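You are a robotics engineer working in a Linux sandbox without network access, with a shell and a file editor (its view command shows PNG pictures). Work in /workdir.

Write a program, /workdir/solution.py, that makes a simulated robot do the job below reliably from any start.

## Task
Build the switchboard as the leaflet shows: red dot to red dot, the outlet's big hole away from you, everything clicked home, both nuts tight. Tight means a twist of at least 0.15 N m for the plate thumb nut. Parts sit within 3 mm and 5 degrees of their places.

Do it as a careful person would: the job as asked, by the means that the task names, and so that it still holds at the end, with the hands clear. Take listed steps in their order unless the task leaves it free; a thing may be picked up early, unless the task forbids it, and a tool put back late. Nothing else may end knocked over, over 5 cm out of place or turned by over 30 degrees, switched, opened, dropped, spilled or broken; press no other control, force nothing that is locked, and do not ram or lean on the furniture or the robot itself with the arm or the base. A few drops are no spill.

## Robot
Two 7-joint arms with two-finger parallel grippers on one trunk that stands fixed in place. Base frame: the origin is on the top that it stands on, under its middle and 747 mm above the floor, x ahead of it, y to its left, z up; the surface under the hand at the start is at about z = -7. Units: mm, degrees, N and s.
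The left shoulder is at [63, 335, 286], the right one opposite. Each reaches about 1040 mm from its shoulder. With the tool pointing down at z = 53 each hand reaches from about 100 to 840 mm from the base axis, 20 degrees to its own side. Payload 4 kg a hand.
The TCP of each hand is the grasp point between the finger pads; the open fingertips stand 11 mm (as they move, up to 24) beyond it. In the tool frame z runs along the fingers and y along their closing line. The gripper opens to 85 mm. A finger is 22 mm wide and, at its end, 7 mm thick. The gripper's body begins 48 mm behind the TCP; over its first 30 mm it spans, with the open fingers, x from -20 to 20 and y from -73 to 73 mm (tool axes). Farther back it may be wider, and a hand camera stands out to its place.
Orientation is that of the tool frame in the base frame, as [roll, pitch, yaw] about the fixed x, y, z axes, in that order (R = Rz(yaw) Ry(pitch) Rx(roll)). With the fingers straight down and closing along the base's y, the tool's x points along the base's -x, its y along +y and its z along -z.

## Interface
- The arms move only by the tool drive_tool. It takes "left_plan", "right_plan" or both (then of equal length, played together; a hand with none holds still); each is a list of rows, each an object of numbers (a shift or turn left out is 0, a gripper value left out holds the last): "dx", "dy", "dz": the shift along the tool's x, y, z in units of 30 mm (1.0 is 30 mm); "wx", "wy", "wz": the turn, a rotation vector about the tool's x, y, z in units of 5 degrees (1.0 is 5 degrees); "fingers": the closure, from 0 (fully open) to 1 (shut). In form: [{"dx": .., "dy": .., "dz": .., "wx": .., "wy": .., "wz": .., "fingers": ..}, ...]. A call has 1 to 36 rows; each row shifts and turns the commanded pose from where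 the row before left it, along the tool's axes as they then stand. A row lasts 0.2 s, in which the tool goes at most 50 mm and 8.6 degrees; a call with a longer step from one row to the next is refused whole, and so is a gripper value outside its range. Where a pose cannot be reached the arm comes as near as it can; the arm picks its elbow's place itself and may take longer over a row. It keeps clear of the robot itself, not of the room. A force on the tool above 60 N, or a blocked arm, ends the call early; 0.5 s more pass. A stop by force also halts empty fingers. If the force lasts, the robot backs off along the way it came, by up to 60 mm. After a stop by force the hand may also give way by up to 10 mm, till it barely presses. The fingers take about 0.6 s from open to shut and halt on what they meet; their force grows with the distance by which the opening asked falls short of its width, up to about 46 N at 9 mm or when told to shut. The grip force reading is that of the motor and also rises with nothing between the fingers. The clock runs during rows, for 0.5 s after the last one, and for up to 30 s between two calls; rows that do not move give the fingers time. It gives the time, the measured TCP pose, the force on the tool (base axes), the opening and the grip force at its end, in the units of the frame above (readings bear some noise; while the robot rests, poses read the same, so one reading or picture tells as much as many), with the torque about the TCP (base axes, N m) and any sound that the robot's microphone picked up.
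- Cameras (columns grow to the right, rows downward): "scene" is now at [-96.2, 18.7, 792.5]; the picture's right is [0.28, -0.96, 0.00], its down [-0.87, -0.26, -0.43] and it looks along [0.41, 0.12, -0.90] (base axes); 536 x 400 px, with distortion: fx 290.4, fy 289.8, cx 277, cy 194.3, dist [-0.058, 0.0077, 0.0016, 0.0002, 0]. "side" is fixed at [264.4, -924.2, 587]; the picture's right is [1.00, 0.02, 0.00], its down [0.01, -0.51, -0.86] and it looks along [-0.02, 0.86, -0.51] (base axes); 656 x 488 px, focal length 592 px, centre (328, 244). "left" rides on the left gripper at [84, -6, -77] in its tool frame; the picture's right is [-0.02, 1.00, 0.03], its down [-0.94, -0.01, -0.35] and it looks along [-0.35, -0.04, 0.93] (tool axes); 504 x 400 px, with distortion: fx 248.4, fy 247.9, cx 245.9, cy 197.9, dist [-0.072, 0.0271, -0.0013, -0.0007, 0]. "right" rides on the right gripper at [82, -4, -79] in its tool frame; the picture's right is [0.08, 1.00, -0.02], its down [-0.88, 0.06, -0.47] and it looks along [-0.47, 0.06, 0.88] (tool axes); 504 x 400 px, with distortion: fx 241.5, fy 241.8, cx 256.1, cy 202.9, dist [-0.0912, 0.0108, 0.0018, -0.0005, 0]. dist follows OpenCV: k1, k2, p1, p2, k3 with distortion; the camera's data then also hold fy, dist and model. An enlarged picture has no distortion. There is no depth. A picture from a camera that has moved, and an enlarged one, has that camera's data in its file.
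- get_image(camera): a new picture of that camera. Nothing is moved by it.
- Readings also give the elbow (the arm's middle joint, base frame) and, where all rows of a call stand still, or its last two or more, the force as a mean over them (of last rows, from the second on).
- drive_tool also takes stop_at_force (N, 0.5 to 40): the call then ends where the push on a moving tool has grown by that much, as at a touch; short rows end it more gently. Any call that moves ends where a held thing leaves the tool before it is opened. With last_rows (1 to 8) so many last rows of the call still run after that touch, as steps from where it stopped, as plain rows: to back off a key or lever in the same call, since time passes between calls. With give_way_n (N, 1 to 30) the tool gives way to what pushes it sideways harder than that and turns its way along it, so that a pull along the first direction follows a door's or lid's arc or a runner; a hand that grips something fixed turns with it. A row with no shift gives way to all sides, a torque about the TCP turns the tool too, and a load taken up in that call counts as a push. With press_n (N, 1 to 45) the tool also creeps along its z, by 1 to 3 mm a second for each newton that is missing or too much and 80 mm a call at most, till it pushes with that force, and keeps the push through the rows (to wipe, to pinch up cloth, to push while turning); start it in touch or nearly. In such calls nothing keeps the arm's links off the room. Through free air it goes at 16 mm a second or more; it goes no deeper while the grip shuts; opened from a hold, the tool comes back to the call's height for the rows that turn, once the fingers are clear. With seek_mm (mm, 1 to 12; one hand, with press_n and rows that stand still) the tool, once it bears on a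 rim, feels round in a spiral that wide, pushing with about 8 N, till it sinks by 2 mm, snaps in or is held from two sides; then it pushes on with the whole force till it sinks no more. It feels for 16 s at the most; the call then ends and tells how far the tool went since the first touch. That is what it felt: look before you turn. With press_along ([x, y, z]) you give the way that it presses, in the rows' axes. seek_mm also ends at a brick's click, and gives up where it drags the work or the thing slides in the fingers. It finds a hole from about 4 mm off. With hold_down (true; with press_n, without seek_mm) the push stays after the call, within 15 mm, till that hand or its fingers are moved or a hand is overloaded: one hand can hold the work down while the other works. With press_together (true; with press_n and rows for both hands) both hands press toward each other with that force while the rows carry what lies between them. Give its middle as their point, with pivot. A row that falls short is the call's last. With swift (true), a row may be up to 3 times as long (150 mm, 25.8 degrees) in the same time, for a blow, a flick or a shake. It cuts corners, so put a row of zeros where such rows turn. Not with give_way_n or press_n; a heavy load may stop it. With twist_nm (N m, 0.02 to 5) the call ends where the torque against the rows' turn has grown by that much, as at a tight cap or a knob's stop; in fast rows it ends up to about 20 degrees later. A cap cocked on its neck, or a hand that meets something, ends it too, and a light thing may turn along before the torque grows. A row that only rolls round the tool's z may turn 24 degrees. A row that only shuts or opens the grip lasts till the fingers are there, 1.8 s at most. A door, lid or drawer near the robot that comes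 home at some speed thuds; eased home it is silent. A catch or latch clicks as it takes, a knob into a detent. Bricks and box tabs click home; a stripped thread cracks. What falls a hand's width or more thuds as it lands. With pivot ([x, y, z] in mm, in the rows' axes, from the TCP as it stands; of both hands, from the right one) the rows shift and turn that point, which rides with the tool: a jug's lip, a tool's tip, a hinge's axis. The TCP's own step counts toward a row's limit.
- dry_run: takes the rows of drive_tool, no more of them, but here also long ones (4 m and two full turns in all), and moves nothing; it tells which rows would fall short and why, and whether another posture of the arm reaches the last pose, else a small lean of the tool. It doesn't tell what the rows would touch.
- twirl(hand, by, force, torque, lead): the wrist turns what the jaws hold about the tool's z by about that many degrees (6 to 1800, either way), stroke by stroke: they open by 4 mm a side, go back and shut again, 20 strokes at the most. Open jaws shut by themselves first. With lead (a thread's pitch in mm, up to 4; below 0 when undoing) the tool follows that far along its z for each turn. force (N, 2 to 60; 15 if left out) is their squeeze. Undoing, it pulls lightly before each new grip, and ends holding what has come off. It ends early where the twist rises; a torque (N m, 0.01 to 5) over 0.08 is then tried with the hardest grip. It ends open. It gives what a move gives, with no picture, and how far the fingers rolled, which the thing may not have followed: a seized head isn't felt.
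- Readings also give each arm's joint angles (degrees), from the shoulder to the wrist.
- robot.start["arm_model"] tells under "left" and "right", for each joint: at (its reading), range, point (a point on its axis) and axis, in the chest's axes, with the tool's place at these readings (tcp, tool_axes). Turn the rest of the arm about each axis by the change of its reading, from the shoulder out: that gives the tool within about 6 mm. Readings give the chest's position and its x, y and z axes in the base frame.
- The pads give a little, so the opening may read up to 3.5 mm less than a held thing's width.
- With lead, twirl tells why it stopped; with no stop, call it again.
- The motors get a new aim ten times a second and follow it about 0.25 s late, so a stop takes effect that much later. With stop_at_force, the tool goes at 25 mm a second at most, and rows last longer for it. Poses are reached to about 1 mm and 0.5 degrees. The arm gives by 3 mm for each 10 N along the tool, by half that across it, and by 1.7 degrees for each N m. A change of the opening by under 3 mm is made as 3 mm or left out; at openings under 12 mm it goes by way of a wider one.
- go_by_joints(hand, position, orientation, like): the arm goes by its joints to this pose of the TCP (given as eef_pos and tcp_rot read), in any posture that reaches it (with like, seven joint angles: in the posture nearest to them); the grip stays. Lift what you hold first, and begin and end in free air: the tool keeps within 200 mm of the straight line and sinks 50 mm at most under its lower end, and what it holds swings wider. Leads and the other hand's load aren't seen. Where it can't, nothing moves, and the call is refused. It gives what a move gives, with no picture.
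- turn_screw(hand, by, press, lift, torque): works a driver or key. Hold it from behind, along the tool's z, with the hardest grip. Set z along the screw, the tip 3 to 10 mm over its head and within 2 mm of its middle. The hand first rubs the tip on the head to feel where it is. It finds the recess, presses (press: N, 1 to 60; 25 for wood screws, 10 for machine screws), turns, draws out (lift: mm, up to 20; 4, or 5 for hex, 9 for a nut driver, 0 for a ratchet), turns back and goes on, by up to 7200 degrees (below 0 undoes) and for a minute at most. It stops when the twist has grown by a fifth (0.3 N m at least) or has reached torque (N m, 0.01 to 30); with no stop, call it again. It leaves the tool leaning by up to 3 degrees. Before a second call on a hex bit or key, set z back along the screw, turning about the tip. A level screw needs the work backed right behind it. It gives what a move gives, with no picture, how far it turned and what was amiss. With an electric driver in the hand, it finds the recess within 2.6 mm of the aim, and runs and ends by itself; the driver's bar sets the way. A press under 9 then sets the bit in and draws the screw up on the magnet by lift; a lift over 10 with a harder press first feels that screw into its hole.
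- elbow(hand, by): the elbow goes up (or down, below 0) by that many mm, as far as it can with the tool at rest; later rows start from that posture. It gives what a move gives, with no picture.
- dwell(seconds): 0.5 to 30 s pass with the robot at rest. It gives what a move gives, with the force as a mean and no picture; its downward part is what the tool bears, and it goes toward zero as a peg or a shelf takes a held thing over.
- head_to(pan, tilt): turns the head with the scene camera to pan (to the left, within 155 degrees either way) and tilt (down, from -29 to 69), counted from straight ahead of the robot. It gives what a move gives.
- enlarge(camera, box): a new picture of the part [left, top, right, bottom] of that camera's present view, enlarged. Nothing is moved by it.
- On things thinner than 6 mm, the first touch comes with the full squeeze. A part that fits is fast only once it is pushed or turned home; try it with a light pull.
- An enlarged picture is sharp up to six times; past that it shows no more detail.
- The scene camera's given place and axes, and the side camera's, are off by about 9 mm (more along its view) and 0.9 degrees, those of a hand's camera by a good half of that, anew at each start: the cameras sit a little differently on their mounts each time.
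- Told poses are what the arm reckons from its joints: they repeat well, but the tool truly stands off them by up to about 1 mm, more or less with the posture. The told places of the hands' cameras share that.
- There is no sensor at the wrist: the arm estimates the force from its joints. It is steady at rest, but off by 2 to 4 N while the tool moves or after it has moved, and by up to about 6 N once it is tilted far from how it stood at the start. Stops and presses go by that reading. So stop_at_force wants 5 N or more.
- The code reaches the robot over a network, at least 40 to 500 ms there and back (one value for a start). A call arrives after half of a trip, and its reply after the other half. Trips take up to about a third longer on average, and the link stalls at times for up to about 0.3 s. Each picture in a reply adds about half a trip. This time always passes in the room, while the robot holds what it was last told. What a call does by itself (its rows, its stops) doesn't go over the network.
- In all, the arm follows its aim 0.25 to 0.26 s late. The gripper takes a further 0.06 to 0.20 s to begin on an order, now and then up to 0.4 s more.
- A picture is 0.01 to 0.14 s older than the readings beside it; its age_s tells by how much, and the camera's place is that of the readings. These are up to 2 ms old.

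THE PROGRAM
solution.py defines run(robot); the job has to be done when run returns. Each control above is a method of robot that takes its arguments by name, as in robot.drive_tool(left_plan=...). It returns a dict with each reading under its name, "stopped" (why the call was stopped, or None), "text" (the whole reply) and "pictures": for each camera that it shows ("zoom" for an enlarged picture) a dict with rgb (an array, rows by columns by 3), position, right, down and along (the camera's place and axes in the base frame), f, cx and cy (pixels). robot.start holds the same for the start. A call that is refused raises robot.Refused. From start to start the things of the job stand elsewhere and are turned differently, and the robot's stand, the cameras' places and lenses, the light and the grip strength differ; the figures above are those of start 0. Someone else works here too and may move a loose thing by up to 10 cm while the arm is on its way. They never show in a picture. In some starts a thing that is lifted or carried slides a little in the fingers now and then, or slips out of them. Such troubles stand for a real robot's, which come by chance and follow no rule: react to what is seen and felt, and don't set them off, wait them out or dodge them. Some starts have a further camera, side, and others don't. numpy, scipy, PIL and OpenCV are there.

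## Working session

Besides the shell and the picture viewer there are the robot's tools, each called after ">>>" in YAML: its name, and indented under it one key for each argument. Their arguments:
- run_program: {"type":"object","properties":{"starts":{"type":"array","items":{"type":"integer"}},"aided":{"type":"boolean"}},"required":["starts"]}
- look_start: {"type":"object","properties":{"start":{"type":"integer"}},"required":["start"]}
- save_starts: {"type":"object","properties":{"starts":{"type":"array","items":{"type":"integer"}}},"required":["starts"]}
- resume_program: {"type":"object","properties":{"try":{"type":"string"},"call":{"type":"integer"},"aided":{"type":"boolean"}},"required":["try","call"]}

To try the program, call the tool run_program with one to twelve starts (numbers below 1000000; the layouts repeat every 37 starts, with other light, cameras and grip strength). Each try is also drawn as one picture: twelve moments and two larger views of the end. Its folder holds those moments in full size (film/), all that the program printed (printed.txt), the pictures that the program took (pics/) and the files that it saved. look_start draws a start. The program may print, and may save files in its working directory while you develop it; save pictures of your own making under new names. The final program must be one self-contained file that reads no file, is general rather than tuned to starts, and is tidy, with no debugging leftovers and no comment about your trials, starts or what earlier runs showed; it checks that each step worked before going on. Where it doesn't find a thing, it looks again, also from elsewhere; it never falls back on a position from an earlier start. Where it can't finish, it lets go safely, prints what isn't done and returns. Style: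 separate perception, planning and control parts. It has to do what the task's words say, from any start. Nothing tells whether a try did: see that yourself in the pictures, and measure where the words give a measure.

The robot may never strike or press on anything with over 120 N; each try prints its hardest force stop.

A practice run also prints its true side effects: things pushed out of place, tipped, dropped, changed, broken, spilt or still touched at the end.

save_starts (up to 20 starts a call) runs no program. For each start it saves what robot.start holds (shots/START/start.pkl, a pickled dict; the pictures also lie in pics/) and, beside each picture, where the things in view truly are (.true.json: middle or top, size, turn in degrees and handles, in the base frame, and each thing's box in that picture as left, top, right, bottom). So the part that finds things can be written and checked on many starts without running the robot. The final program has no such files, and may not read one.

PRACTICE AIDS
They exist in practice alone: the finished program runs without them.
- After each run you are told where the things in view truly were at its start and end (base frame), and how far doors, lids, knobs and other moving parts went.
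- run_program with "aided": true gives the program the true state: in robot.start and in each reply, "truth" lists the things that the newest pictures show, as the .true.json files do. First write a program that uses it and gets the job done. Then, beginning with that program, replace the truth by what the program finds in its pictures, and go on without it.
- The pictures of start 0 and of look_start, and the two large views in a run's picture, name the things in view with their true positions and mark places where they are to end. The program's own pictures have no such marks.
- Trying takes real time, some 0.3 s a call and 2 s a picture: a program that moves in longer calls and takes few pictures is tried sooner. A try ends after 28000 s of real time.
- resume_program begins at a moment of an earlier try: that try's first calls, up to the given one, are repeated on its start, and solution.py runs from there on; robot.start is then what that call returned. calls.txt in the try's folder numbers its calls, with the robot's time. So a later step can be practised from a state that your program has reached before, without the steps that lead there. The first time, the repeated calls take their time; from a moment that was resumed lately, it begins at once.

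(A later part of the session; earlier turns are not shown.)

View /workdir/runs/052_start21/film.png

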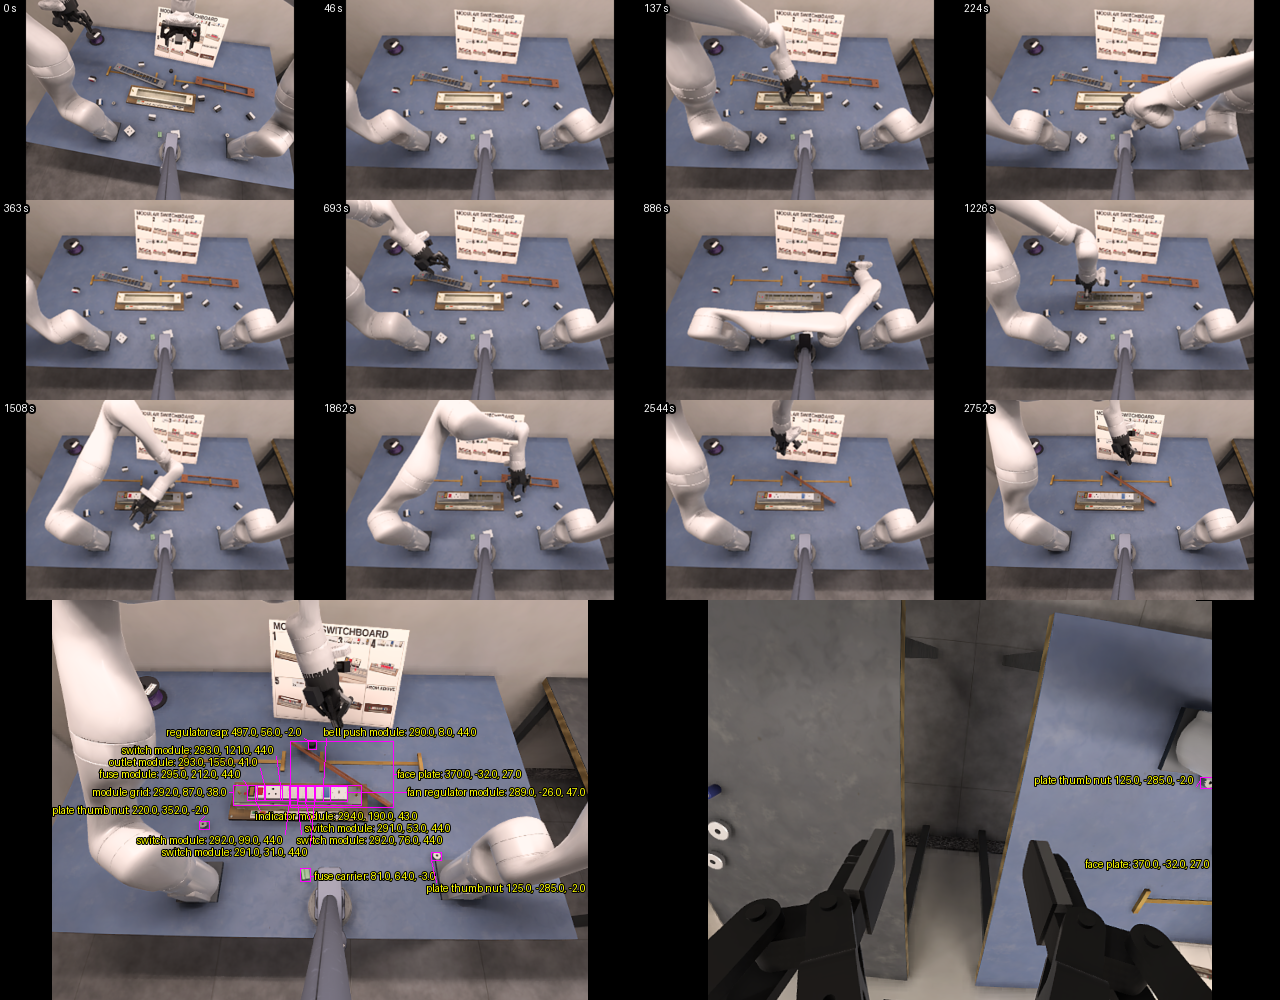

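View /workdir/tmp/m.png

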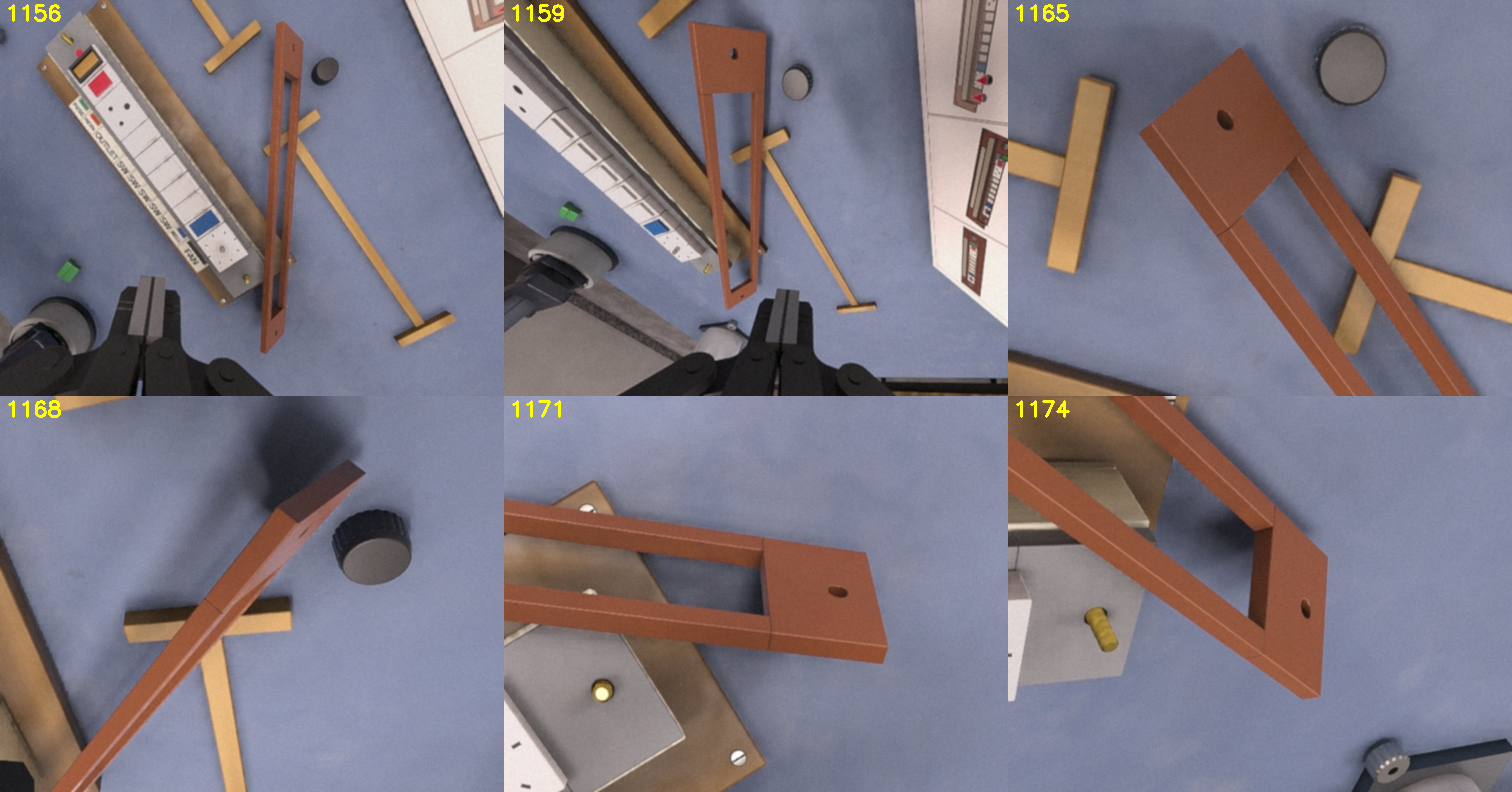

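```bash
cd /workdir && cat src/b_solid.py src/l_room.py
```

```text
# =============================================================================
# Shapes
# =============================================================================

class Solid:
    """A convex piece of one colour. Edges are rounded by `fillet`; `creases` are sharp edges."""

    def __init__(self, corners, colour, fillet=0.0, creases=()):
        self.corners = np.asarray(corners, float)
        self.colour, self.fillet, self.creases = colour, fillet, list(creases)
        self.core = self.corners - fillet * np.sign(self.corners - self.corners.mean(axis=0))

    def planes(self):
        return np.unique(ConvexHull(self.corners).equations.round(5), axis=0)

    def hit(self, eye, rays):
        """Distance along each ray to the solid (inf for a miss) and the face's normal."""
        slope = rays @ self.planes[:, :3].T
        reach = -(self.planes[:, :3] @ eye + self.planes[:, 3]) / np.where(slope == 0, 1e-12, slope)
        entry = np.where(slope < 0, reach, -np.inf)
        near, far = entry.max(axis=1), np.where(slope >= 0, reach, np.inf).min(axis=1)
        return np.where((near < far) & (near > 0), near, np.inf), self.planes[entry.argmax(axis=1), :3]

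    def moved(self, pose):
        return Solid(apply(pose, self.corners), self.colour, self.fillet, self.creases)

    def scaled(self, scale):
        return Solid(self.corners * scale, self.colour, self.fillet * scale, self.creases)


def block(x, y, z, colour, fillet=0.0, sharp=False):
    """A box; each extent is a (low, high) pair or a width about zero."""
    spans = [(-s / 2, s / 2) if np.isscalar(s) else s for s in (x, y, z)]
    creases = [(1, 3), (5, 7), (1, 5), (3, 7)] if sharp else ()
    return Solid(list(itertools.product(*spans)), colour, fillet, creases)


def turned(profile, colour, x=0.0, y=0.0):
    """A round piece from its (diameter, height) pairs."""
    angles = np.linspace(0, 2 * np.pi, 24, endpoint=False)
    return Solid([(x + d / 2 * np.cos(a), y + d / 2 * np.sin(a), z) for d, z in profile for a in angles], colour)


def spot(diameter, x, y, z, colour):
    return turned([(diameter, z - 0.05), (diameter, z + 0.05)], colour, x, y)


def skin(solids, spacing):
    """Points on the corners, edges and faces of solids, about that far apart."""
    points = [solid.corners for solid in solids]
    for solid in solids:
        for triangle in solid.corners[ConvexHull(solid.corners).simplices]:
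            count = int(np.ceil(norm(triangle - np.roll(triangle, 1, axis=0)).max() / spacing * 1.5))
            shares = np.array([(i, j, count - i - j) for i in range(count + 1) for j in range(count + 1 - i)])
            points.append(shares[np.argsort(shares.min(axis=1))] @ triangle / count)
    points = np.vstack(points)
    return points[np.unique(np.rint(points / spacing), axis=0, return_index=True)[1]]


def tip_reach(width):
    """How far the fingertips stand beyond the TCP at this opening."""
    return np.sqrt(56.0 ** 2 - (width / 2 - 6.5) ** 2) - 31.9


@functools.cache
def finger_shape(width, slack=0.0):
    """Pads, their backs, and two pairs of knuckles, in the tool frame."""
    tip, half = tip_reach(width), width / 2
    return [block(depth + 2 * slack, sorted((side * (half + inner - slack), side * (half + outer + slack))),
                  (tip - back - slack, tip - front + slack), "dark")
            for depth, inner, outer, front, back in ((22, 0, 7, 0, 37), (15, 7, 13, 7, 42),
                                                     (39, 1, 14, 36, 50), (39, 0, 32, 42, 64))
            for side in (-1, 1)]


@functools.cache
def hand_points(width):
    """Points of the fingers, and of the rest of the hand with its camera, in the tool frame."""
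    fingers = finger_shape(width)
    body = [block(40, 112 + width / 2.5, (-85, -48), "dark"), turned([(70, -84), (88, -98), (90, -165)], "dark"),
            block((-47, -20), 34, (-118, -80), "dark"), block((30, 72), 92, (-160, -135), "dark"),
            Solid([(x, y, z) for y in (-18, 18) for x, z in ((40, -108), (66, -75), (92, -64), (102, -90))], "dark")]
    return skin(fingers[:4], 5.0), skin(fingers[4:] + body, 13.0)


def trunk_shape():
    """The robot's fixed parts: the head's post and the arms' columns."""
    solids = [turned([(110, -12), (102, 8), (102, 48)], "robot"), block(76, 66, (48, 92), "robot"),
              block((-120, 56), 64, (92, 114), "robot")]
    for z in range(110, 780, 60):
        solids.append(block((2 - z / 4 - 12, 2 - z / 4 + 46), 42, (z, z + 60), "robot"))
    for y in (-330, 330):
        solids.append(block((4, 116), (y - 56, y + 56), (-12, 2), "robot"))
        solids += [turned([(96, z), (96, z + 55)], "robot", 60, y) for z in range(0, 330, 55)]
    return solids


def frame_shape(outer, window, z, colour):
    """Four bars round a window; both are given as (length, width)."""
    solids = []
    for side in (-0.5, 0.5):
        solids.append(block(sorted((side * window[0], side * outer[0])), outer[1], z, colour, sharp=True))
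        solids.append(block(window[0], sorted((side * window[1], side * outer[1])), z, colour, sharp=True))
    return solids


TRUNK = trunk_shape()
SHOULDERS = [turned([(130, z), (130, z + 60)], "robot", 60, y) for y in (-330, 330) for z in (220, 280)]
PITCH, STUD_X, LETTERING_Y, LEAD = 23.71, 169.4, -51.0, 1.0
DOT_X = {"box": 195.7, "grid": 153.4}
SHEET, HEAD, BOX_HEIGHT, BOARD_HEIGHT = 8.06, 14.1, 34.3, 11.8

# The leaflet: the modules from the red dot on, with their places in pitches, and all steps in their order.
ROW = [("fuse", -5.5), ("indicator", -4.5), ("outlet", -3), *(("switch", k - 1.5) for k in range(5)),
       ("bell push", 3.5), ("regulator", 5)]
Step = collections.namedtuple("Step", "name base x z clicks")
STEPS = [Step("grid", "box", 0, 0, False),
         *(Step(name, "grid", place * PITCH, SHEET, True) for name, place in ROW),
         Step("plate", "grid", 0, SHEET, False),
         Step("cap", "grid", 5 * PITCH, SHEET + HEAD, True),
         Step("carrier", "grid", -5.5 * PITCH, SHEET + HEAD + 12.1, True),
         Step("nut", "box", -STUD_X, 2 * SHEET, False),
         Step("nut", "box", STUD_X, 2 * SHEET, False)]


class Kind:
    """A sort of part. Its z points up when it is fitted, and its origin lies on its seat.

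    grip: the block by which it is held. lowest: how far down the fingertips may be as it is fitted.
    entry: how far it sinks into its place. turns: the turns about z that leave it the same; None if round.
    rails: blocks beside a window, by which it can be lifted out of a tight place.
    """

    def __init__(self, name, scale, solids, grip, lowest, entry, turns, rails=()):
        self.name, self.scale, self.lowest, self.entry, self.turns = name, scale, lowest, entry * scale, turns
        self.solids = [solid.scaled(scale) for solid in solids]
        self.corners = np.vstack([solid.corners for solid in self.solids])
        self.middle = (self.corners.min(axis=0) + self.corners.max(axis=0)) / 2
        self.size = np.ptp(self.corners, axis=0)
        (self.grip_middle, self.grip_size), *self.rails = (
            (hold.corners.mean(axis=0) * scale, np.ptp(hold.corners, axis=0) * scale) for hold in (grip, *rails))
        self.long = self.size[0] > 200
        self.entered = 5.0 if self.long else self.entry - 2.0
        self.in_row = any(name == module for module, _ in ROW)

    def skin(self):
        return skin(self.solids, 9.0)

    def specks(self):
        """Points strewn evenly over the outside: places, normals times area, and colours."""
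        faces = [(solid.corners[corners], plane[:3], solid.colour) for solid in self.solids
                 for hull in [ConvexHull(solid.corners)] for corners, plane in zip(hull.simplices, hull.equations)]
        triangles, normals, colours = map(np.array, zip(*faces))
        sides = triangles[:, 1:] - triangles[:, :1]
        areas = np.cumsum(norm(np.cross(sides[:, 0], sides[:, 1])) / 2)
        count = 3000 if self.long else 800
        draws = np.outer(np.arange(1, count + 1), [0.8191725, 0.6710436, 0.5497005]) % 1
        face = np.searchsorted(areas, draws[:, 0] * areas[-1])
        shares = np.where(draws[:, 1:].sum(axis=1, keepdims=True) > 1, 1 - draws[:, 1:], draws[:, 1:])
        points = triangles[face, 0] + np.einsum("ni,nij->nj", shares, sides[face])
        outside = np.all([np.any((points + 0.04 * normals[face]) @ solid.planes[:, :3].T + solid.planes[:, 3] > 0, 1)
                          for solid in self.solids], axis=0)
        return points[outside], normals[face][outside] * areas[-1] / count, colours[face][outside]


class Part:
    """One thing of the kit and where it is."""

    def __init__(self, kind, pose, fitted=False):
        self.kind, self.pose, self.fitted = kind, pose, fitted

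    @property
    def middle(self):
        return apply(self.pose, self.kind.middle)

    @property
    def corners(self):
        return apply(self.pose, self.kind.corners)

    def overlap(self, other):
        """The share of this part's outside that would lie well within another part."""
        points = apply(inverse(other.pose) @ self.pose, self.kind.specks[0])
        return np.mean(np.any([np.all(points @ solid.planes[:, :3].T + solid.planes[:, 3] < -2.5, axis=1)
                               for solid in other.kind.solids], axis=0))


def make_kinds(scale):
    """The kit's parts at a given scale."""
    kinds = {}

    def add(name, *shape):
        kinds[name] = Kind(name, scale, *shape)

    def module(name, units, face, turns):
        head = block(units * PITCH - 0.6, 40.3, (0, HEAD), "white", 0.8)
        body = block(units * PITCH - 4.5, 34.1, (-16.1, 0), "dark", 0.8)
        add(name, [body, head, *face], head, 3, 16.1, turns)

    def rocker(colour):
        return Solid([(x, y, HEAD + z) for x in (-8.8, 8.8) for y, z in ((-11.2, 0), (16.4, 0), (15.9, 4.4))], colour)

    def rails(x, inner, outer):
        return [block(x, (side * inner, side * outer), (0, SHEET), "") for side in (-0.5, 0.5)]

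    holder = frame_shape((18.7, 34.9), (12.8, 29), (HEAD, 19.15), "dark")
    module("fuse", 1, [*holder, block(12.8, 29, (HEAD, HEAD + 0.2), "pocket")], (0, 180))
    module("indicator", 1, [block(16, 24, (HEAD - 1, 17.1), "red", 0.8)], (0, 180))
    module("outlet", 2, [spot(7, 0, 9.1, HEAD, "dark"), *(spot(5.2, x, -7, HEAD, "dark") for x in (-9.6, 9.6))], (0,))
    module("switch", 1, [rocker("white")], (0,))
    module("bell push", 1, [rocker("blue")], (0,))
    module("regulator", 2, [turned([(6, HEAD), (6, 22.6), (4, 24.6)], "steel")], (0, 180))

    holes = [spot(7.4, x, 0, SHEET, "hole") for x in (-STUD_X, STUD_X)]
    bars = [block((k * PITCH - 1.7, k * PITCH + 1.7), 35, (0, SHEET), "grey", sharp=True)
            for k in (-5, -4, -2, -1, 0, 1, 2, 3, 4)]
    grid = frame_shape((369, 56.4), (281.2, 35), (0, SHEET), "grey") + bars
    add("grid", [*grid, *holes, spot(8.8, -DOT_X["grid"], 0, SHEET, "red")],
        block(369, 56.4, (0, SHEET), ""), 1.5, 23.5, (0,), rails((-3.4 * PITCH, -2.6 * PITCH), 35, 56.4))
    plate = frame_shape((369, 60.5), (285, 41.9), (0, SHEET), "wood")
    add("plate", plate + holes, block(369, 60.5, (0, SHEET), ""), 1.5, 19.5, (0, 180), rails(200, 41.9, 60.5))

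    head = block(14.8, 30.8, (0, 9.7), "green", 1.2)
    carrier = [block(12, 28.2, (-12.1, 0), "green", 0.6), head]
    add("carrier", carrier, head, -1, 5.1, (0, 180))
    cap = [turned([(26.8, 0), (26.8, 11.8)], "glossy"), turned([(24.7, 11.8), (24.7, 15.4), (23.2, 16.3)], "glossy"),
           spot(8, 0, 0, 0, "hole")]
    add("cap", cap, block(26.7, 26.7, (0, 12), ""), 2.5, 10.5, None)
    nut = [turned([(20.6, 4.3), (22.8, 5.4), (22.8, 14.9), (20.2, 16)], "mirror"), spot(20.3, 0, 0, 16.1, "steel"),
           turned([(17.8, 0.1), (17.8, 4.3)], "mirror"), spot(17.9, 0, 0, 0.1, "steel"),
           spot(6.9, 0, 0, 0, "hole"), spot(6.55, 0, 0, 16.2, "hole")]
    add("nut", nut, block(22.2, 22.2, (4, 16), ""), 6.5, 11, None)

    floor = -BOX_HEIGHT
    board = block(413.2, 124.9, (floor - BOARD_HEIGHT, floor), "wood", sharp=True)
    box = [board, block(294.6, 47, (floor, floor + 2), "cream"), spot(8.8, -DOT_X["box"], 0, floor, "red"),
           block(12 * PITCH, (-58.5, -34.5), (floor, floor + 0.1), "print"),
           *frame_shape((369, 60.5), (294.6, 47), (floor, 0), "cream"),
           *(turned([(5.8, 0), (5.8, 22), (4, 23.5)], "brass", x) for x in (-STUD_X, STUD_X))]
    add("box", box, board, 0, 0, (0,))
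    return kinds


class Room:
    """How high things stand at each place of the table."""

    WRIST = np.outer(np.linspace(-175, -340, 8), UP)

    def __init__(self, scene, without=None):
        self.level, self.heights = scene.level, scene.heights(without)
        self._grown = {}

    def headroom(self, points, radius):
        """How far points are above all that stands within radius of them."""
        if radius not in self._grown:
            steps = round(radius / Plan.CELL)
            square = round(0.41 * steps)
            cross = cv2.getStructuringElement(cv2.MORPH_CROSS, (3, 3))
            self._grown[radius] = cv2.dilate(cv2.dilate(self.heights, cross, iterations=steps - square),
                                             np.ones((2 * square + 1,) * 2))
        return points[..., 2] - Plan.at(self._grown[radius], points)

    def finger_room(self, poses, width, radius=2):
        return self.headroom(apply(poses, hand_points(round(width))[0]), radius).min(axis=-1)

    def hand_room(self, poses, width):
        """Room to spare under the hand's body and the wrist."""
        return np.minimum(self.headroom(apply(poses, hand_points(round(width))[1]), 6).min(axis=-1) - 5,
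                          self.headroom(apply(poses, self.WRIST), 58).min(axis=-1) - 55)

    def spare(self, poses, width, load=None):
        """Room under all of the hand and under what it holds."""
        spare = np.minimum(self.finger_room(poses, width, 6), self.hand_room(poses, width) + 5)
        if load:
            spare = np.minimum(spare, self.headroom(apply(poses @ load.within, load.kind.skin), 6).min(axis=-1))
        return spare

    def in_sight(self, eyes, target):
        """Whether nothing stands between eyes and a target, or the top of what stands there."""
        target = target - min(self.headroom(target, 2), 0) * UP
        line = target + (eyes - target)[:, None] * np.linspace(0.05, 1, 60)[:, None]
        return self.headroom(line, 2).min(axis=-1) > 0


def routes(arm, room, goal):
    """Ways for an arm's tool to a goal that clear the room, the lowest first.

    Each follows the joints from one posture to the other, so that none runs into a stop,
    and begins and ends straight up or down.
    """
    model, start = arm.model, arm.aim
    (posture,), (strain,) = model.postures(goal[None])
    if strain == np.inf:
        return
    first, last = model.stretched(arm.joints), model.stretched(posture)
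    high_ways = []
    for vias in ([], [first], [last], [first, last]):
        poses = joint_path(model, [arm.joints, *vias, posture], start, goal)
        natural = np.maximum(poses[:, 2, 3], min(start[2, 3], goal[2, 3]))
        least = poses[:, 2, 3] - room.spare(poses, arm.width, arm.load) + 12
        least[[0, -1]] = np.maximum(least, natural)[[0, -1]]
        if least.max() > 550:
            continue
        for floor in [least] * bool(arm.load) + [np.maximum(least, natural)]:
            way = [*lifted(poses, floor, 25.0 if arm.load else 40.0), goal]
            if least.max() < max(start[2, 3], goal[2, 3]) + 70:
                yield way
            else:
                high_ways.append((floor.max(), way))
    yield from (way for _, way in sorted(high_ways, key=lambda entry: entry[0]))


def joint_path(model, postures, start, goal):
    """Closely spaced tool poses through some postures, made to begin at start and end at goal."""
    poses = model.forward(np.vstack([np.linspace(before, after, int(40 * model.effort(before, after)) + 2)
                                     for before, after in zip(postures, postures[1:])]))
    share = np.linspace(0, 1, len(poses))[:, None]
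    off = inverse(poses[[0, -1]]) @ np.array([start, goal])
    weights = np.hstack([1 - share, share])
    return poses @ turns(weights @ turn_of(off), weights @ off[:, :3, 3])


def lifted(poses, floor, step):
    """The poses in steps of about one row, at heights that rise once over a floor and sink again."""
    def steps():
        between = inverse(poses[:-1]) @ poses[1:]
        return norm(between[:, :3, 3]), norm(turn_of(between))

    lengths, angles = steps()
    way = np.append(0, np.cumsum(lengths + 2 * angles))
    heights = np.max(floor - 0.6 * np.maximum(np.abs(way[:, None] - way) - 25, 0), axis=1)
    poses = poses.copy()
    poses[:, 2, 3] = np.minimum(np.maximum.accumulate(heights), np.maximum.accumulate(heights[::-1])[::-1])
    lengths, angles = steps()
    rows = np.append(0, np.cumsum(np.maximum(lengths / step, angles / 7.5) + 1e-6))
    marks = np.interp(np.linspace(0, rows[-1], int(rows[-1]) + 2), rows, np.arange(len(rows)))[1:-1]
    between = [blend(poses[int(mark)], poses[int(mark) + 1], mark % 1) for mark in marks]
    return [poses[0], poses[0], *between, poses[-1], poses[-1]]


class Viewpoints:
    """A spread of tool poses from which an arm's camera has a free view of a target."""

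    def __init__(self, arm, room, target, distances, lowest_angle=24.0):
        draw = functools.partial(np.random.default_rng(0).uniform, size=1200)
        angles = np.column_stack([draw(0, 360), draw(155, 205), draw(-28, 32)])
        poses = poses_of(Rotation.from_euler("ZXY", angles, degrees=True))
        slopes = np.tan(np.radians([draw(-lowest_angle, -2), draw(-26, 26), draw(45, 45)])).T
        outward = -np.einsum("nij,nj->ni", poses[:, :3, :3], unit(slopes))
        eyes = target + outward * draw(*distances)[:, None]
        poses[:, :3, 3] = eyes - poses[:, :3, :3] @ arm.lens.eye
        postures, strain = arm.model.postures(poses)
        strain += np.abs(postures[:, 2]) / 2 + np.maximum(12 - postures[:, 1], 0)
        strain += np.maximum(postures[:, 0] - 70, 0) / 2 + np.maximum(postures[:, 3] - 125, 0)
        good = np.flatnonzero((strain < 60) & (outward[:, 2] > 0.55) & (poses[:, 2, 3] > room.level + 90)
                              & ((poses[:, 0, 3] > -30) | (arm.side * poses[:, 1, 3] > 330))
                              & (norm(poses[:, :2, 3] - arm.model.shoulder[:2]) > 150) & room.in_sight(eyes, target))
        body = apply(poses[good], hand_points(85)[1][::4])
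        good = good[(room.finger_room(poses[good], 85, 6) > 25) & (room.hand_room(poses[good], 85) > 20)
                    & (room.headroom(body, 24).min(axis=-1, initial=99) > 10)]
        self.arm, self.poses, self.postures, self.strain = arm, poses[good], postures[good], strain[good]
        self.outward, self.eyes = outward[good], eyes[good]

    def ranked(self, penalty):
        """The poses, those first that are soon reached and have a low penalty."""
        cost = self.arm.model.effort(self.arm.joints, self.postures) + 0.06 * self.strain + penalty
        return self.poses[np.argsort(cost)]

    def unlike(self, views, target):
        """Steep poses first if there are no views yet, else those from a new direction."""
        if not views:
            return self.ranked(0.3 * np.maximum(angle_between(self.outward, UP) - 12, 0))
        novelty = np.min([angle_between(self.outward, view.eye - target) for view in views], axis=0)
        return self.ranked(0.4 * np.maximum(42 - novelty, 0))

    def most_varied(self, views):
        """Poses that differ most from these views in place and in turn."""
        axes = (self.poses @ self.arm.lens.pose)[:, :3, :3]
        novelty = np.min([norm(self.eyes - view.eye) / 3 + angle_between(axes[..., 2], view.pose[:3, 2])
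                          + angle_between(axes[..., 0], view.pose[:3, 0]) / 2 for view in views], axis=0)
        return self.ranked(-0.15 * novelty)


def sweep_pose(arm, bearing, height=330.0):
    """A pose high over the table, so many degrees round to the arm's own side."""
    place = arm.model.shoulder + 380 * turn(z=arm.side * bearing)[:3, 0]
    return pointing_down([*place[:2], height], arm.side * (bearing + 90))


def widest_bearing(arm):
    """How far round to its own side an arm can sweep without coming near the wall."""
    for bearing in range(-50, 130, 2):
        if depth_from(arm.model.wall, apply(sweep_pose(arm, bearing), hand_points(85)[1])).min() < 70:
            break
    return bearing
```

```bash
cd /workdir && cat dev/data.py dev/mkresume.py dev/rec.py; cat tmp/x_cap.py; cat dev/t66.py
```

```text
import sys,pickle,time; sys.path.insert(0,'/workdir/tmp'); sys.path.insert(0,'/workdir/dev')
from lib import *
np.set_printoptions(precision=2,suppress=True,linewidth=200)
def load(run):
    L={}
    for l in pickle.load(open(f'/workdir/runs/{run}/log.pkl','rb')):
        if l['name']:
            l['pic']['rgb']=cv2.imread(f"/workdir/runs/{run}/my_{l['name']}.png")[...,::-1].copy(); L[l['name']]=l
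    return L
def draw(o,pose,scale=1.0):
    im=o.view.rgb[...,::-1].copy()
    for p,f,w in zip(o.pixels(pose,scale),o.found,o.weight):
        cv2.circle(im,tuple(np.rint(p*16).astype(int)),16,(0,255,0) if norm(p-f)<1.5 and w>0.15 else (0,0,255),-1,cv2.LINE_AA,4)
    return im
def sheet(ims,cols,out='/workdir/tmp/m.png',scale=1.0):
    h=max(i.shape[0] for i in ims);w=max(i.shape[1] for i in ims)
    M=np.zeros((h*((len(ims)+cols-1)//cols),w*cols,3),np.uint8)
    for k,i in enumerate(ims): M[k//cols*h:k//cols*h+i.shape[0],k%cols*w:k%cols*w+i.shape[1]]=i
    cv2.imwrite(out,cv2.resize(M,None,fx=scale,fy=scale,interpolation=cv2.INTER_AREA))
def measure(views,build,dims,pose,reaches=(3,2,1.5,1,0.8,0.6),scale=1.0,view_sigma=0.3):
    """multi view fit of pose, dims and small per-view camera shifts"""
    names=list(dims);d0=np.array([dims[n] for n in names],float)
    x=np.concatenate([np.zeros(6),d0,np.zeros(3*len(views))]);base=[v.pose.copy() for v in views];n=len(names)
    def unpack(x):
        for i,v in enumerate(views): v.pose=shift(*x[6+n+3*i:9+n+3*i])@base[i]
        return pose@shift(*x[:3])@turn(*x[3:6]),[s.scaled(scale) for s in build(**dict(zip(names,x[6:6+n])))]
    for reach in reaches:
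        P,S=unpack(x);O=[Outline(v,P,S) for v in views]
        for o in O:o.search(P,reach)
        def res(x):
            P,S=unpack(x);out=[];off=np.cumsum([0]+[len(s.core) for s in S]);C=np.vstack([s.core for s in S])
            for o in O:
                i,a,b=o.rows[:,6:9].astype(int).T;t=o.rows[:,9:]
                o.rows[:,:3]=C[off[i]+a]*(1-t)+C[off[i]+b]*t
                e=o.errors(P);c=reach/4
                out.append(np.sqrt(o.weight)*e/np.sqrt(1+(e/c)**2))
            return np.concatenate(out+[(x[6:6+n]-d0)*0.05,x[6+n:]*0.3/view_sigma])
        x=least_squares(res,x,max_nfev=12).x;res(x)
    P,S=unpack(x)
    return P,dict(zip(names,x[6:6+n].round(2).tolist())),O,x[6+n:].reshape(-1,3)
def views(run,pick=lambda r:True):
    out=[];f=open(f'/workdir/runs/{run}/views.pkl','rb')
    while True:
        try: r=pickle.load(f)
        except EOFError: break
        if not pick(r): continue
        r['pic']['rgb']=cv2.imread(f"/workdir/runs/{run}/v{r['id']:04d}.png")[...,::-1].copy()
        v=View(r['pic'],r.get('joints'));v.pose=r['pose'] if 'pose' in r else v.told@r['correction'];v.cover(r['tool'],finger_shape(round(r['width']),3.0));v.rec=r;v.id=r['id'];out.append(v)
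    return out
def with_palette(V,n=10):
    for h in HANDS:
        W=[v for v in V if v.rec['arm']==h];p=Palette(W[:n])
        for v in W: v.palette=p
    for v in V: v.cover(np.eye(4),TRUNK+SHOULDERS)
    return V
import types
def rviews(run,ids):
    """views of a full run with their scene"""
    V=views(run,(lambda r:r['id'] in ids) if not callable(ids) else ids)
    for v in V:
        r=v.rec;v.palette=r['palette'] and types.SimpleNamespace(**r['palette']);v.clear[:]=True;v.cover(r['tool'],finger_shape(round(r['width']),1.0 if r['load'] else 3.0));v.cover(np.eye(4),TRUNK+SHOULDERS)
        if r['scale']:
            v.K=kinds_at(r['scale']);v.parts=[Part(v.K[n],p,f) for n,p,f in r['parts']];v.others=[(p.pose,p.kind.solids) for p in v.parts]
    return V
kinds_at=functools.cache(make_kinds)
def show(v,kind,pose):
    o=Outline(v,pose,kind.solids);o.search(pose,0.8);return draw(o,pose)
def state(run,call):
    """crew with scene and arms as at the last saved state up to a call"""
    import glob
    f=[g for g in sorted(glob.glob(f'/workdir/runs/{run}/s[0-9]*.pkl')) if int(g[-8:-4])<=call][-1];S=pickle.load(open(f,'rb'));st=pickle.load(open(f'/workdir/runs/{run}/start.pkl','rb'));M=np.load(f'/workdir/runs/{run}/maps.npz')
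    sc=Scene.__new__(Scene);sc.level=S['level'];sc.kinds=kinds_at(S['scale']);sc.furniture,sc.top,sc.free=M['furniture'],M['top'],M['free']
    sc.parts=[Part(sc.kinds[n],p,f) for n,p,f in S['parts']];sc.lost=[Part(sc.kinds[n],p,f) for n,p,f in S['lost']];sc.box=sc.parts[0];sc.false_places=[];arms=[]
    for h,sd in zip(HANDS,(1,-1)):
        d=S['arms'][h];a=types.SimpleNamespace(name=h,side=sd,model=ArmModel(st['arm_model'][h],shift(*st['chest position'])),joints=d['joints'],aim=d['aim'],pose=d['aim'],width=85,load=None,palette=types.SimpleNamespace(**d['palette']))
        a.lens=types.SimpleNamespace(pose=d['lens'],eye=d['lens'][:3,3]);arms.append(a)
    c=Crew.__new__(Crew);c.arms=arms;c.scene=sc;c.working=next((a for a in arms if a.name==S['working']),None);return c
def heightmap(sc,out='/workdir/tmp/m.png',marks=()):
    h=sc.heights()-sc.level;im=cv2.applyColorMap((np.sqrt(h.clip(0,300)/300)*255).astype(np.uint8),cv2.COLORMAP_JET);im[~sc.top]//=2
    for m in marks: cv2.circle(im,tuple(Plan.cells(m).astype(int)[::-1].tolist()),4,(255,255,255),1)
    cv2.imwrite(out,im[::-1,::-1][100:620,150:1000])
"""mkresume.py RUN CALL [extra.py]: solution.py that goes on from a saved state"""
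import sys,pickle,base64,zlib,subprocess,numpy as np
run,call=sys.argv[1],int(sys.argv[2]);d=f'/workdir/runs/{run}/'
S=pickle.load(open(d+f's{call:04d}.pkl','rb'));S['start']=pickle.load(open(d+'start.pkl','rb'));S['maps']=dict(np.load(d+'maps.npz'))
open('/workdir/tmp/resume.py','w').write('_BLOB='+repr(base64.b64encode(zlib.compress(pickle.dumps(S))))+'''
import base64 as _b64, zlib as _z, types as _ty
def _restore(robot):
    S=_pickle.loads(_z.decompress(_b64.b64decode(_BLOB)))
    _pickle.dump(S['start'],open('start.pkl','wb'))
    for k,v in S['start'].items(): robot.start.setdefault(k,v)
    robot.start.update(robot.dwell(seconds=0.5));_N[0]=S['call']+1
    crew=Crew(robot);sc=crew.scene=Scene.__new__(Scene);sc.level=S['level'];sc.kinds=make_kinds(S['scale'])
    vars(sc).update(S['maps']);sc.parts=[Part(sc.kinds[n],p,f) for n,p,f in S['parts']];sc.lost=[Part(sc.kinds[n],p,f) for n,p,f in S['lost']];sc.box=sc.parts[0];sc.false_places=[]
    for a in crew.arms:
        d=S['arms'][a.name];a.calibration.mount,a.calibration.zeros=d['mount'],d['zeros'];a.palette=_ty.SimpleNamespace(**d['palette']);a.aim=d['aim']
    crew.working=next((a for a in crew.arms if a.name==S['working']),None)
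    lookout=Lookout(crew);return crew,lookout,Fitter(crew,lookout),STEPS[sum(p.fitted for p in sc.parts)-1:]
def _go(robot):
    crew,lookout,fitter,to_do=_restore(robot)
    for step in to_do[:_COUNT]:
        if not do_step(fitter,step): break
_COUNT=2
def run(robot):
    try: _go(robot)
    except SystemExit: print('DEV CAP')
    except Exception: log(_tb.format_exc());raise
''')
subprocess.run(['./mk.sh','tmp/resume.py',*sys.argv[3:]])


# ---- development only: log and record views
import sys as _sys, pickle as _pickle, time as _time, builtins as _b, resource as _res, traceback as _tb
_out=open('out.txt','w',buffering=1); np.set_printoptions(suppress=True,precision=1,linewidth=200)
_LINK=[None];_VIEWS=open('views.pkl','wb');_N=[0];_TRUTH=[[]];_CREW=[None]
_NAME={'fuse module':'fuse','indicator module':'indicator','outlet module':'outlet','switch module':'switch','bell push module':'bell push','fan regulator module':'regulator','fuse carrier':'carrier','regulator cap':'cap','plate thumb nut':'nut','module grid':'grid','face plate':'plate'}
_CAP=[4500,7,0]
_acc=Fitter.accept
def _ac(self,part,step): _acc(self,part,step);_CAP[2]=0;log('ACCEPT',step.name)
Fitter.accept=_ac
def log(*a):
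    t=_LINK[0].reading['time'] if _LINK[0] else 0
    _b.print(f'[{t:.0f} c{_N[0]}]',*a,file=_out)
def print(*a):
    log('PRINT',*a);_CAP[2]+=1
    if _sys.exception() and not isinstance(_sys.exception(),Trouble): log(_tb.format_exc())
    if not str(a[0]).startswith('Trying'): _b.print(*a)
def check(s):
    m=apply(s.pose,s.kind.middle)
    if not _TRUTH[0]: return ''
    t=min(_TRUTH[0],key=lambda t:norm(m-t['centre']));n=_NAME.get(t['name'],t['name'])
    return f"T{'' if n==s.kind.name else ' WRONG '+n} {m-t['centre']} tilt {t.get('tilt')}" if norm(m-t['centre'])<25 else 'T none'
_call=Link.call
def _c(self,control,**k):
    _LINK[0]=self;_N[0]+=1
    if self.reading['time']>_CAP[0] or _CAP[2]>_CAP[1]: raise SystemExit('dev cap')
    try: r=_call(self,control,**k)
    except Trouble as e: log(' REFUSED',str(e)[:200]);raise
    self.last=r
    if r.get('truth') is not None and r.get('pictures'):
        t=r['truth'];_TRUTH[0]=t['things'] if isinstance(t,dict) else t
    if control not in('enlarge','get_image','dry_run'):
        ex=[x[:230] for x in r['text'].split('\n') if x and not x.startswith(('left_','right_','chest','head pan','time','left j','right j','truth','stops so far'))]
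        if ex: log('  ..',*ex)
    return r
Link.call=_c
_photo=Arm.photograph
def _p(self,*a,**k):
    v=_photo(self,*a,**k);v.id=_N[0];r=self.link.last
    cv2.imwrite(f'v{v.id:04d}.png',v.rgb[...,::-1],[cv2.IMWRITE_PNG_COMPRESSION,1])
    f=_sys._getframe(1);tag=[]
    while f and len(tag)<8: tag.append(f.f_code.co_name);f=f.f_back
    sc=_CREW[0].scene if _CREW[0] else None
    _pickle.dump(dict(id=v.id,arm=self.name,tag=tag,pic={k:x for k,x in r['pictures']['zoom'].items() if k!='rgb'},tool=self.pose,width=self.width,joints=self.joints,pose=v.pose,args=a,truth=r.get('truth'),time=self.link.reading['time'],
      load=self.load and (self.load.kind.name,self.load.within),scale=sc and sc.box.kind.scale,level=sc and sc.level,parts=sc and [(p.kind.name,p.pose,p.fitted) for p in sc.parts],palette=self.palette and vars(self.palette)),_VIEWS);_VIEWS.flush()
    return v
Arm.photograph=_p
_move=Arm.move
def _m(self,*a,**k):
    try: _move(self,*a,**k)
    finally: log(' mv',self.name,_sys._getframe(1).f_code.co_name,len(a),self.pose[:3,3],'err',self.pose[:3,3]-a[-1][:3,3],'%.2f'%gap(self.pose,a[-1])[1],self.joints.astype(int))
Arm.move=_m
_tp=Arm.take_posture
def _t(self,p):
    _tp(self,p);log(' posture',self.name,self.joints.astype(int),'err',self.pose[:3,3]-p[:3,3])
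Arm.take_posture=_t
_cf=Arm.can_follow
def _f(self,poses):
    r=_cf(self,poses)
    if not r: log(' NOFOLLOW',self.name,len(poses),poses[-1][:3,3],str(self.link.last.get(f'{self.name} hand would fall short'))[:200])
    return r
Arm.can_follow=_f
_ci=Crew.__init__
def _i(self,link,wall): _ci(self,link,wall);_CREW[0]=self;np.save('wall.npy',wall);log('WALL',heading(wall[:3,0]),norm(wall[:3,3]),[a.parking for a in self.arms])
Crew.__init__=_i
def _state(name):
    c=_CREW[0];sc=c.scene
    _pickle.dump(dict(call=_N[0],scale=sc.box.kind.scale,level=sc.level,parts=[(p.kind.name,p.pose,p.fitted) for p in sc.parts],lost=[(p.kind.name,p.pose,p.fitted) for p in sc.lost],working=c.working and c.working.name,
      arms={a.name:dict(mount=a.calibration.mount,zeros=a.calibration.zeros,palette=vars(a.palette),aim=a.aim,joints=a.joints,lens=a.lens.pose) for a in c.arms}),open(name,'wb'))
_adv=Fitter.advance
def _a(self,part,step,whim):
    if not hasattr(self,'saved'):
        self.saved=1;np.savez_compressed('maps.npz',furniture=self.scene.furniture,top=self.scene.top,free=self.scene.free)
    _state(f's{_N[0]:04d}.pkl')
    log('ADVANCE',step.name,part.middle,'rss',_res.getrusage(0).ru_maxrss//1024,'cpu',round(_time.process_time()))
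    return _adv(self,part,step,whim)
Fitter.advance=_a
_cov=open('cov.txt','w',buffering=1);_mon=_sys.monitoring;_mon.use_tool_id(1,'cov');_SRC=open('solution.py').read().split('\n');_FN=run.__code__.co_filename
def _line(code,n):
    if code.co_filename==_FN: _cov.write(code.co_qualname.split('.<')[0]+'|'+_SRC[n-1].strip()+'\n')
    return _mon.DISABLE
_mon.register_callback(1,_mon.events.LINE,_line);_mon.set_events(1,_mon.events.LINE)
_run=run
def run(robot):
    _pickle.dump({k:v for k,v in robot.start.items() if k!='pictures'},open('start.pkl','wb'))
    try: _run(robot)
    except SystemExit: print('DEV CAP')
    except Exception: log(_tb.format_exc());raise
    log('END rss',_res.getrusage(0).ru_maxrss//1024,'cpu',round(_time.process_time()))
_CAP[1]=14
_tla=truer_look_alike
def truer_look_alike(view,part,kinds):
    r=_tla(view,part,kinds)
    if r: log('TRUER',view.id,part.kind.name,r[0].name,turn_of(inverse(part.pose)@r[1]),round(part.pose[2,2],2))
    return r
from data import *
from t34 import NAME
import glob
for d in sorted(sum((glob.glob(f'/workdir/runs/{a}') for a in sys.argv[1:]),[])):
    V=rviews(d.split('/')[-1],lambda r:'inspect_small' in r['tag']);out=[]
    for key,W in itertools.groupby(V,lambda v:tuple(v.rec['args'][0])):
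        W=list(W);place=np.array(key)-12*UP;T=W[-1].rec['truth'];T=(T['things'] if isinstance(T,dict) else T) or []
        T=[t for t in T if norm((t['centre']-place)[:2])<25 and NAME.get(t['name']) in('cap','nut')]
        if not T or len(W)<2: continue
        kinds=[k for n,k in W[0].K.items() if not k.long and not any(p.fitted and p.kind is k and n not in('switch','nut') for p in W[0].parts)]
        s=recognise(W[:2],kinds,kinds,place)
        if not s.sure and len(W)>2: s=recognise(W,kinds,kinds,place,True)
        e=norm(apply(s.pose,s.kind.middle)-T[0]['centre']);tl=angle_between(s.pose[:3,2],UP)
        out.append(f"{s.kind.name} {s.match:.2f} {s.support:.2f}"+(f" !!{NAME[T[0]['name']]} e{e:.0f} {tl:.0f}/{T[0]['tilt']} v{W[0].id}" if e>2.5 or abs(tl-T[0]['tilt'])>10 or s.kind.name!=NAME[T[0]['name']] else ''))
    print(d[-11:],'; '.join(out),flush=True)
```

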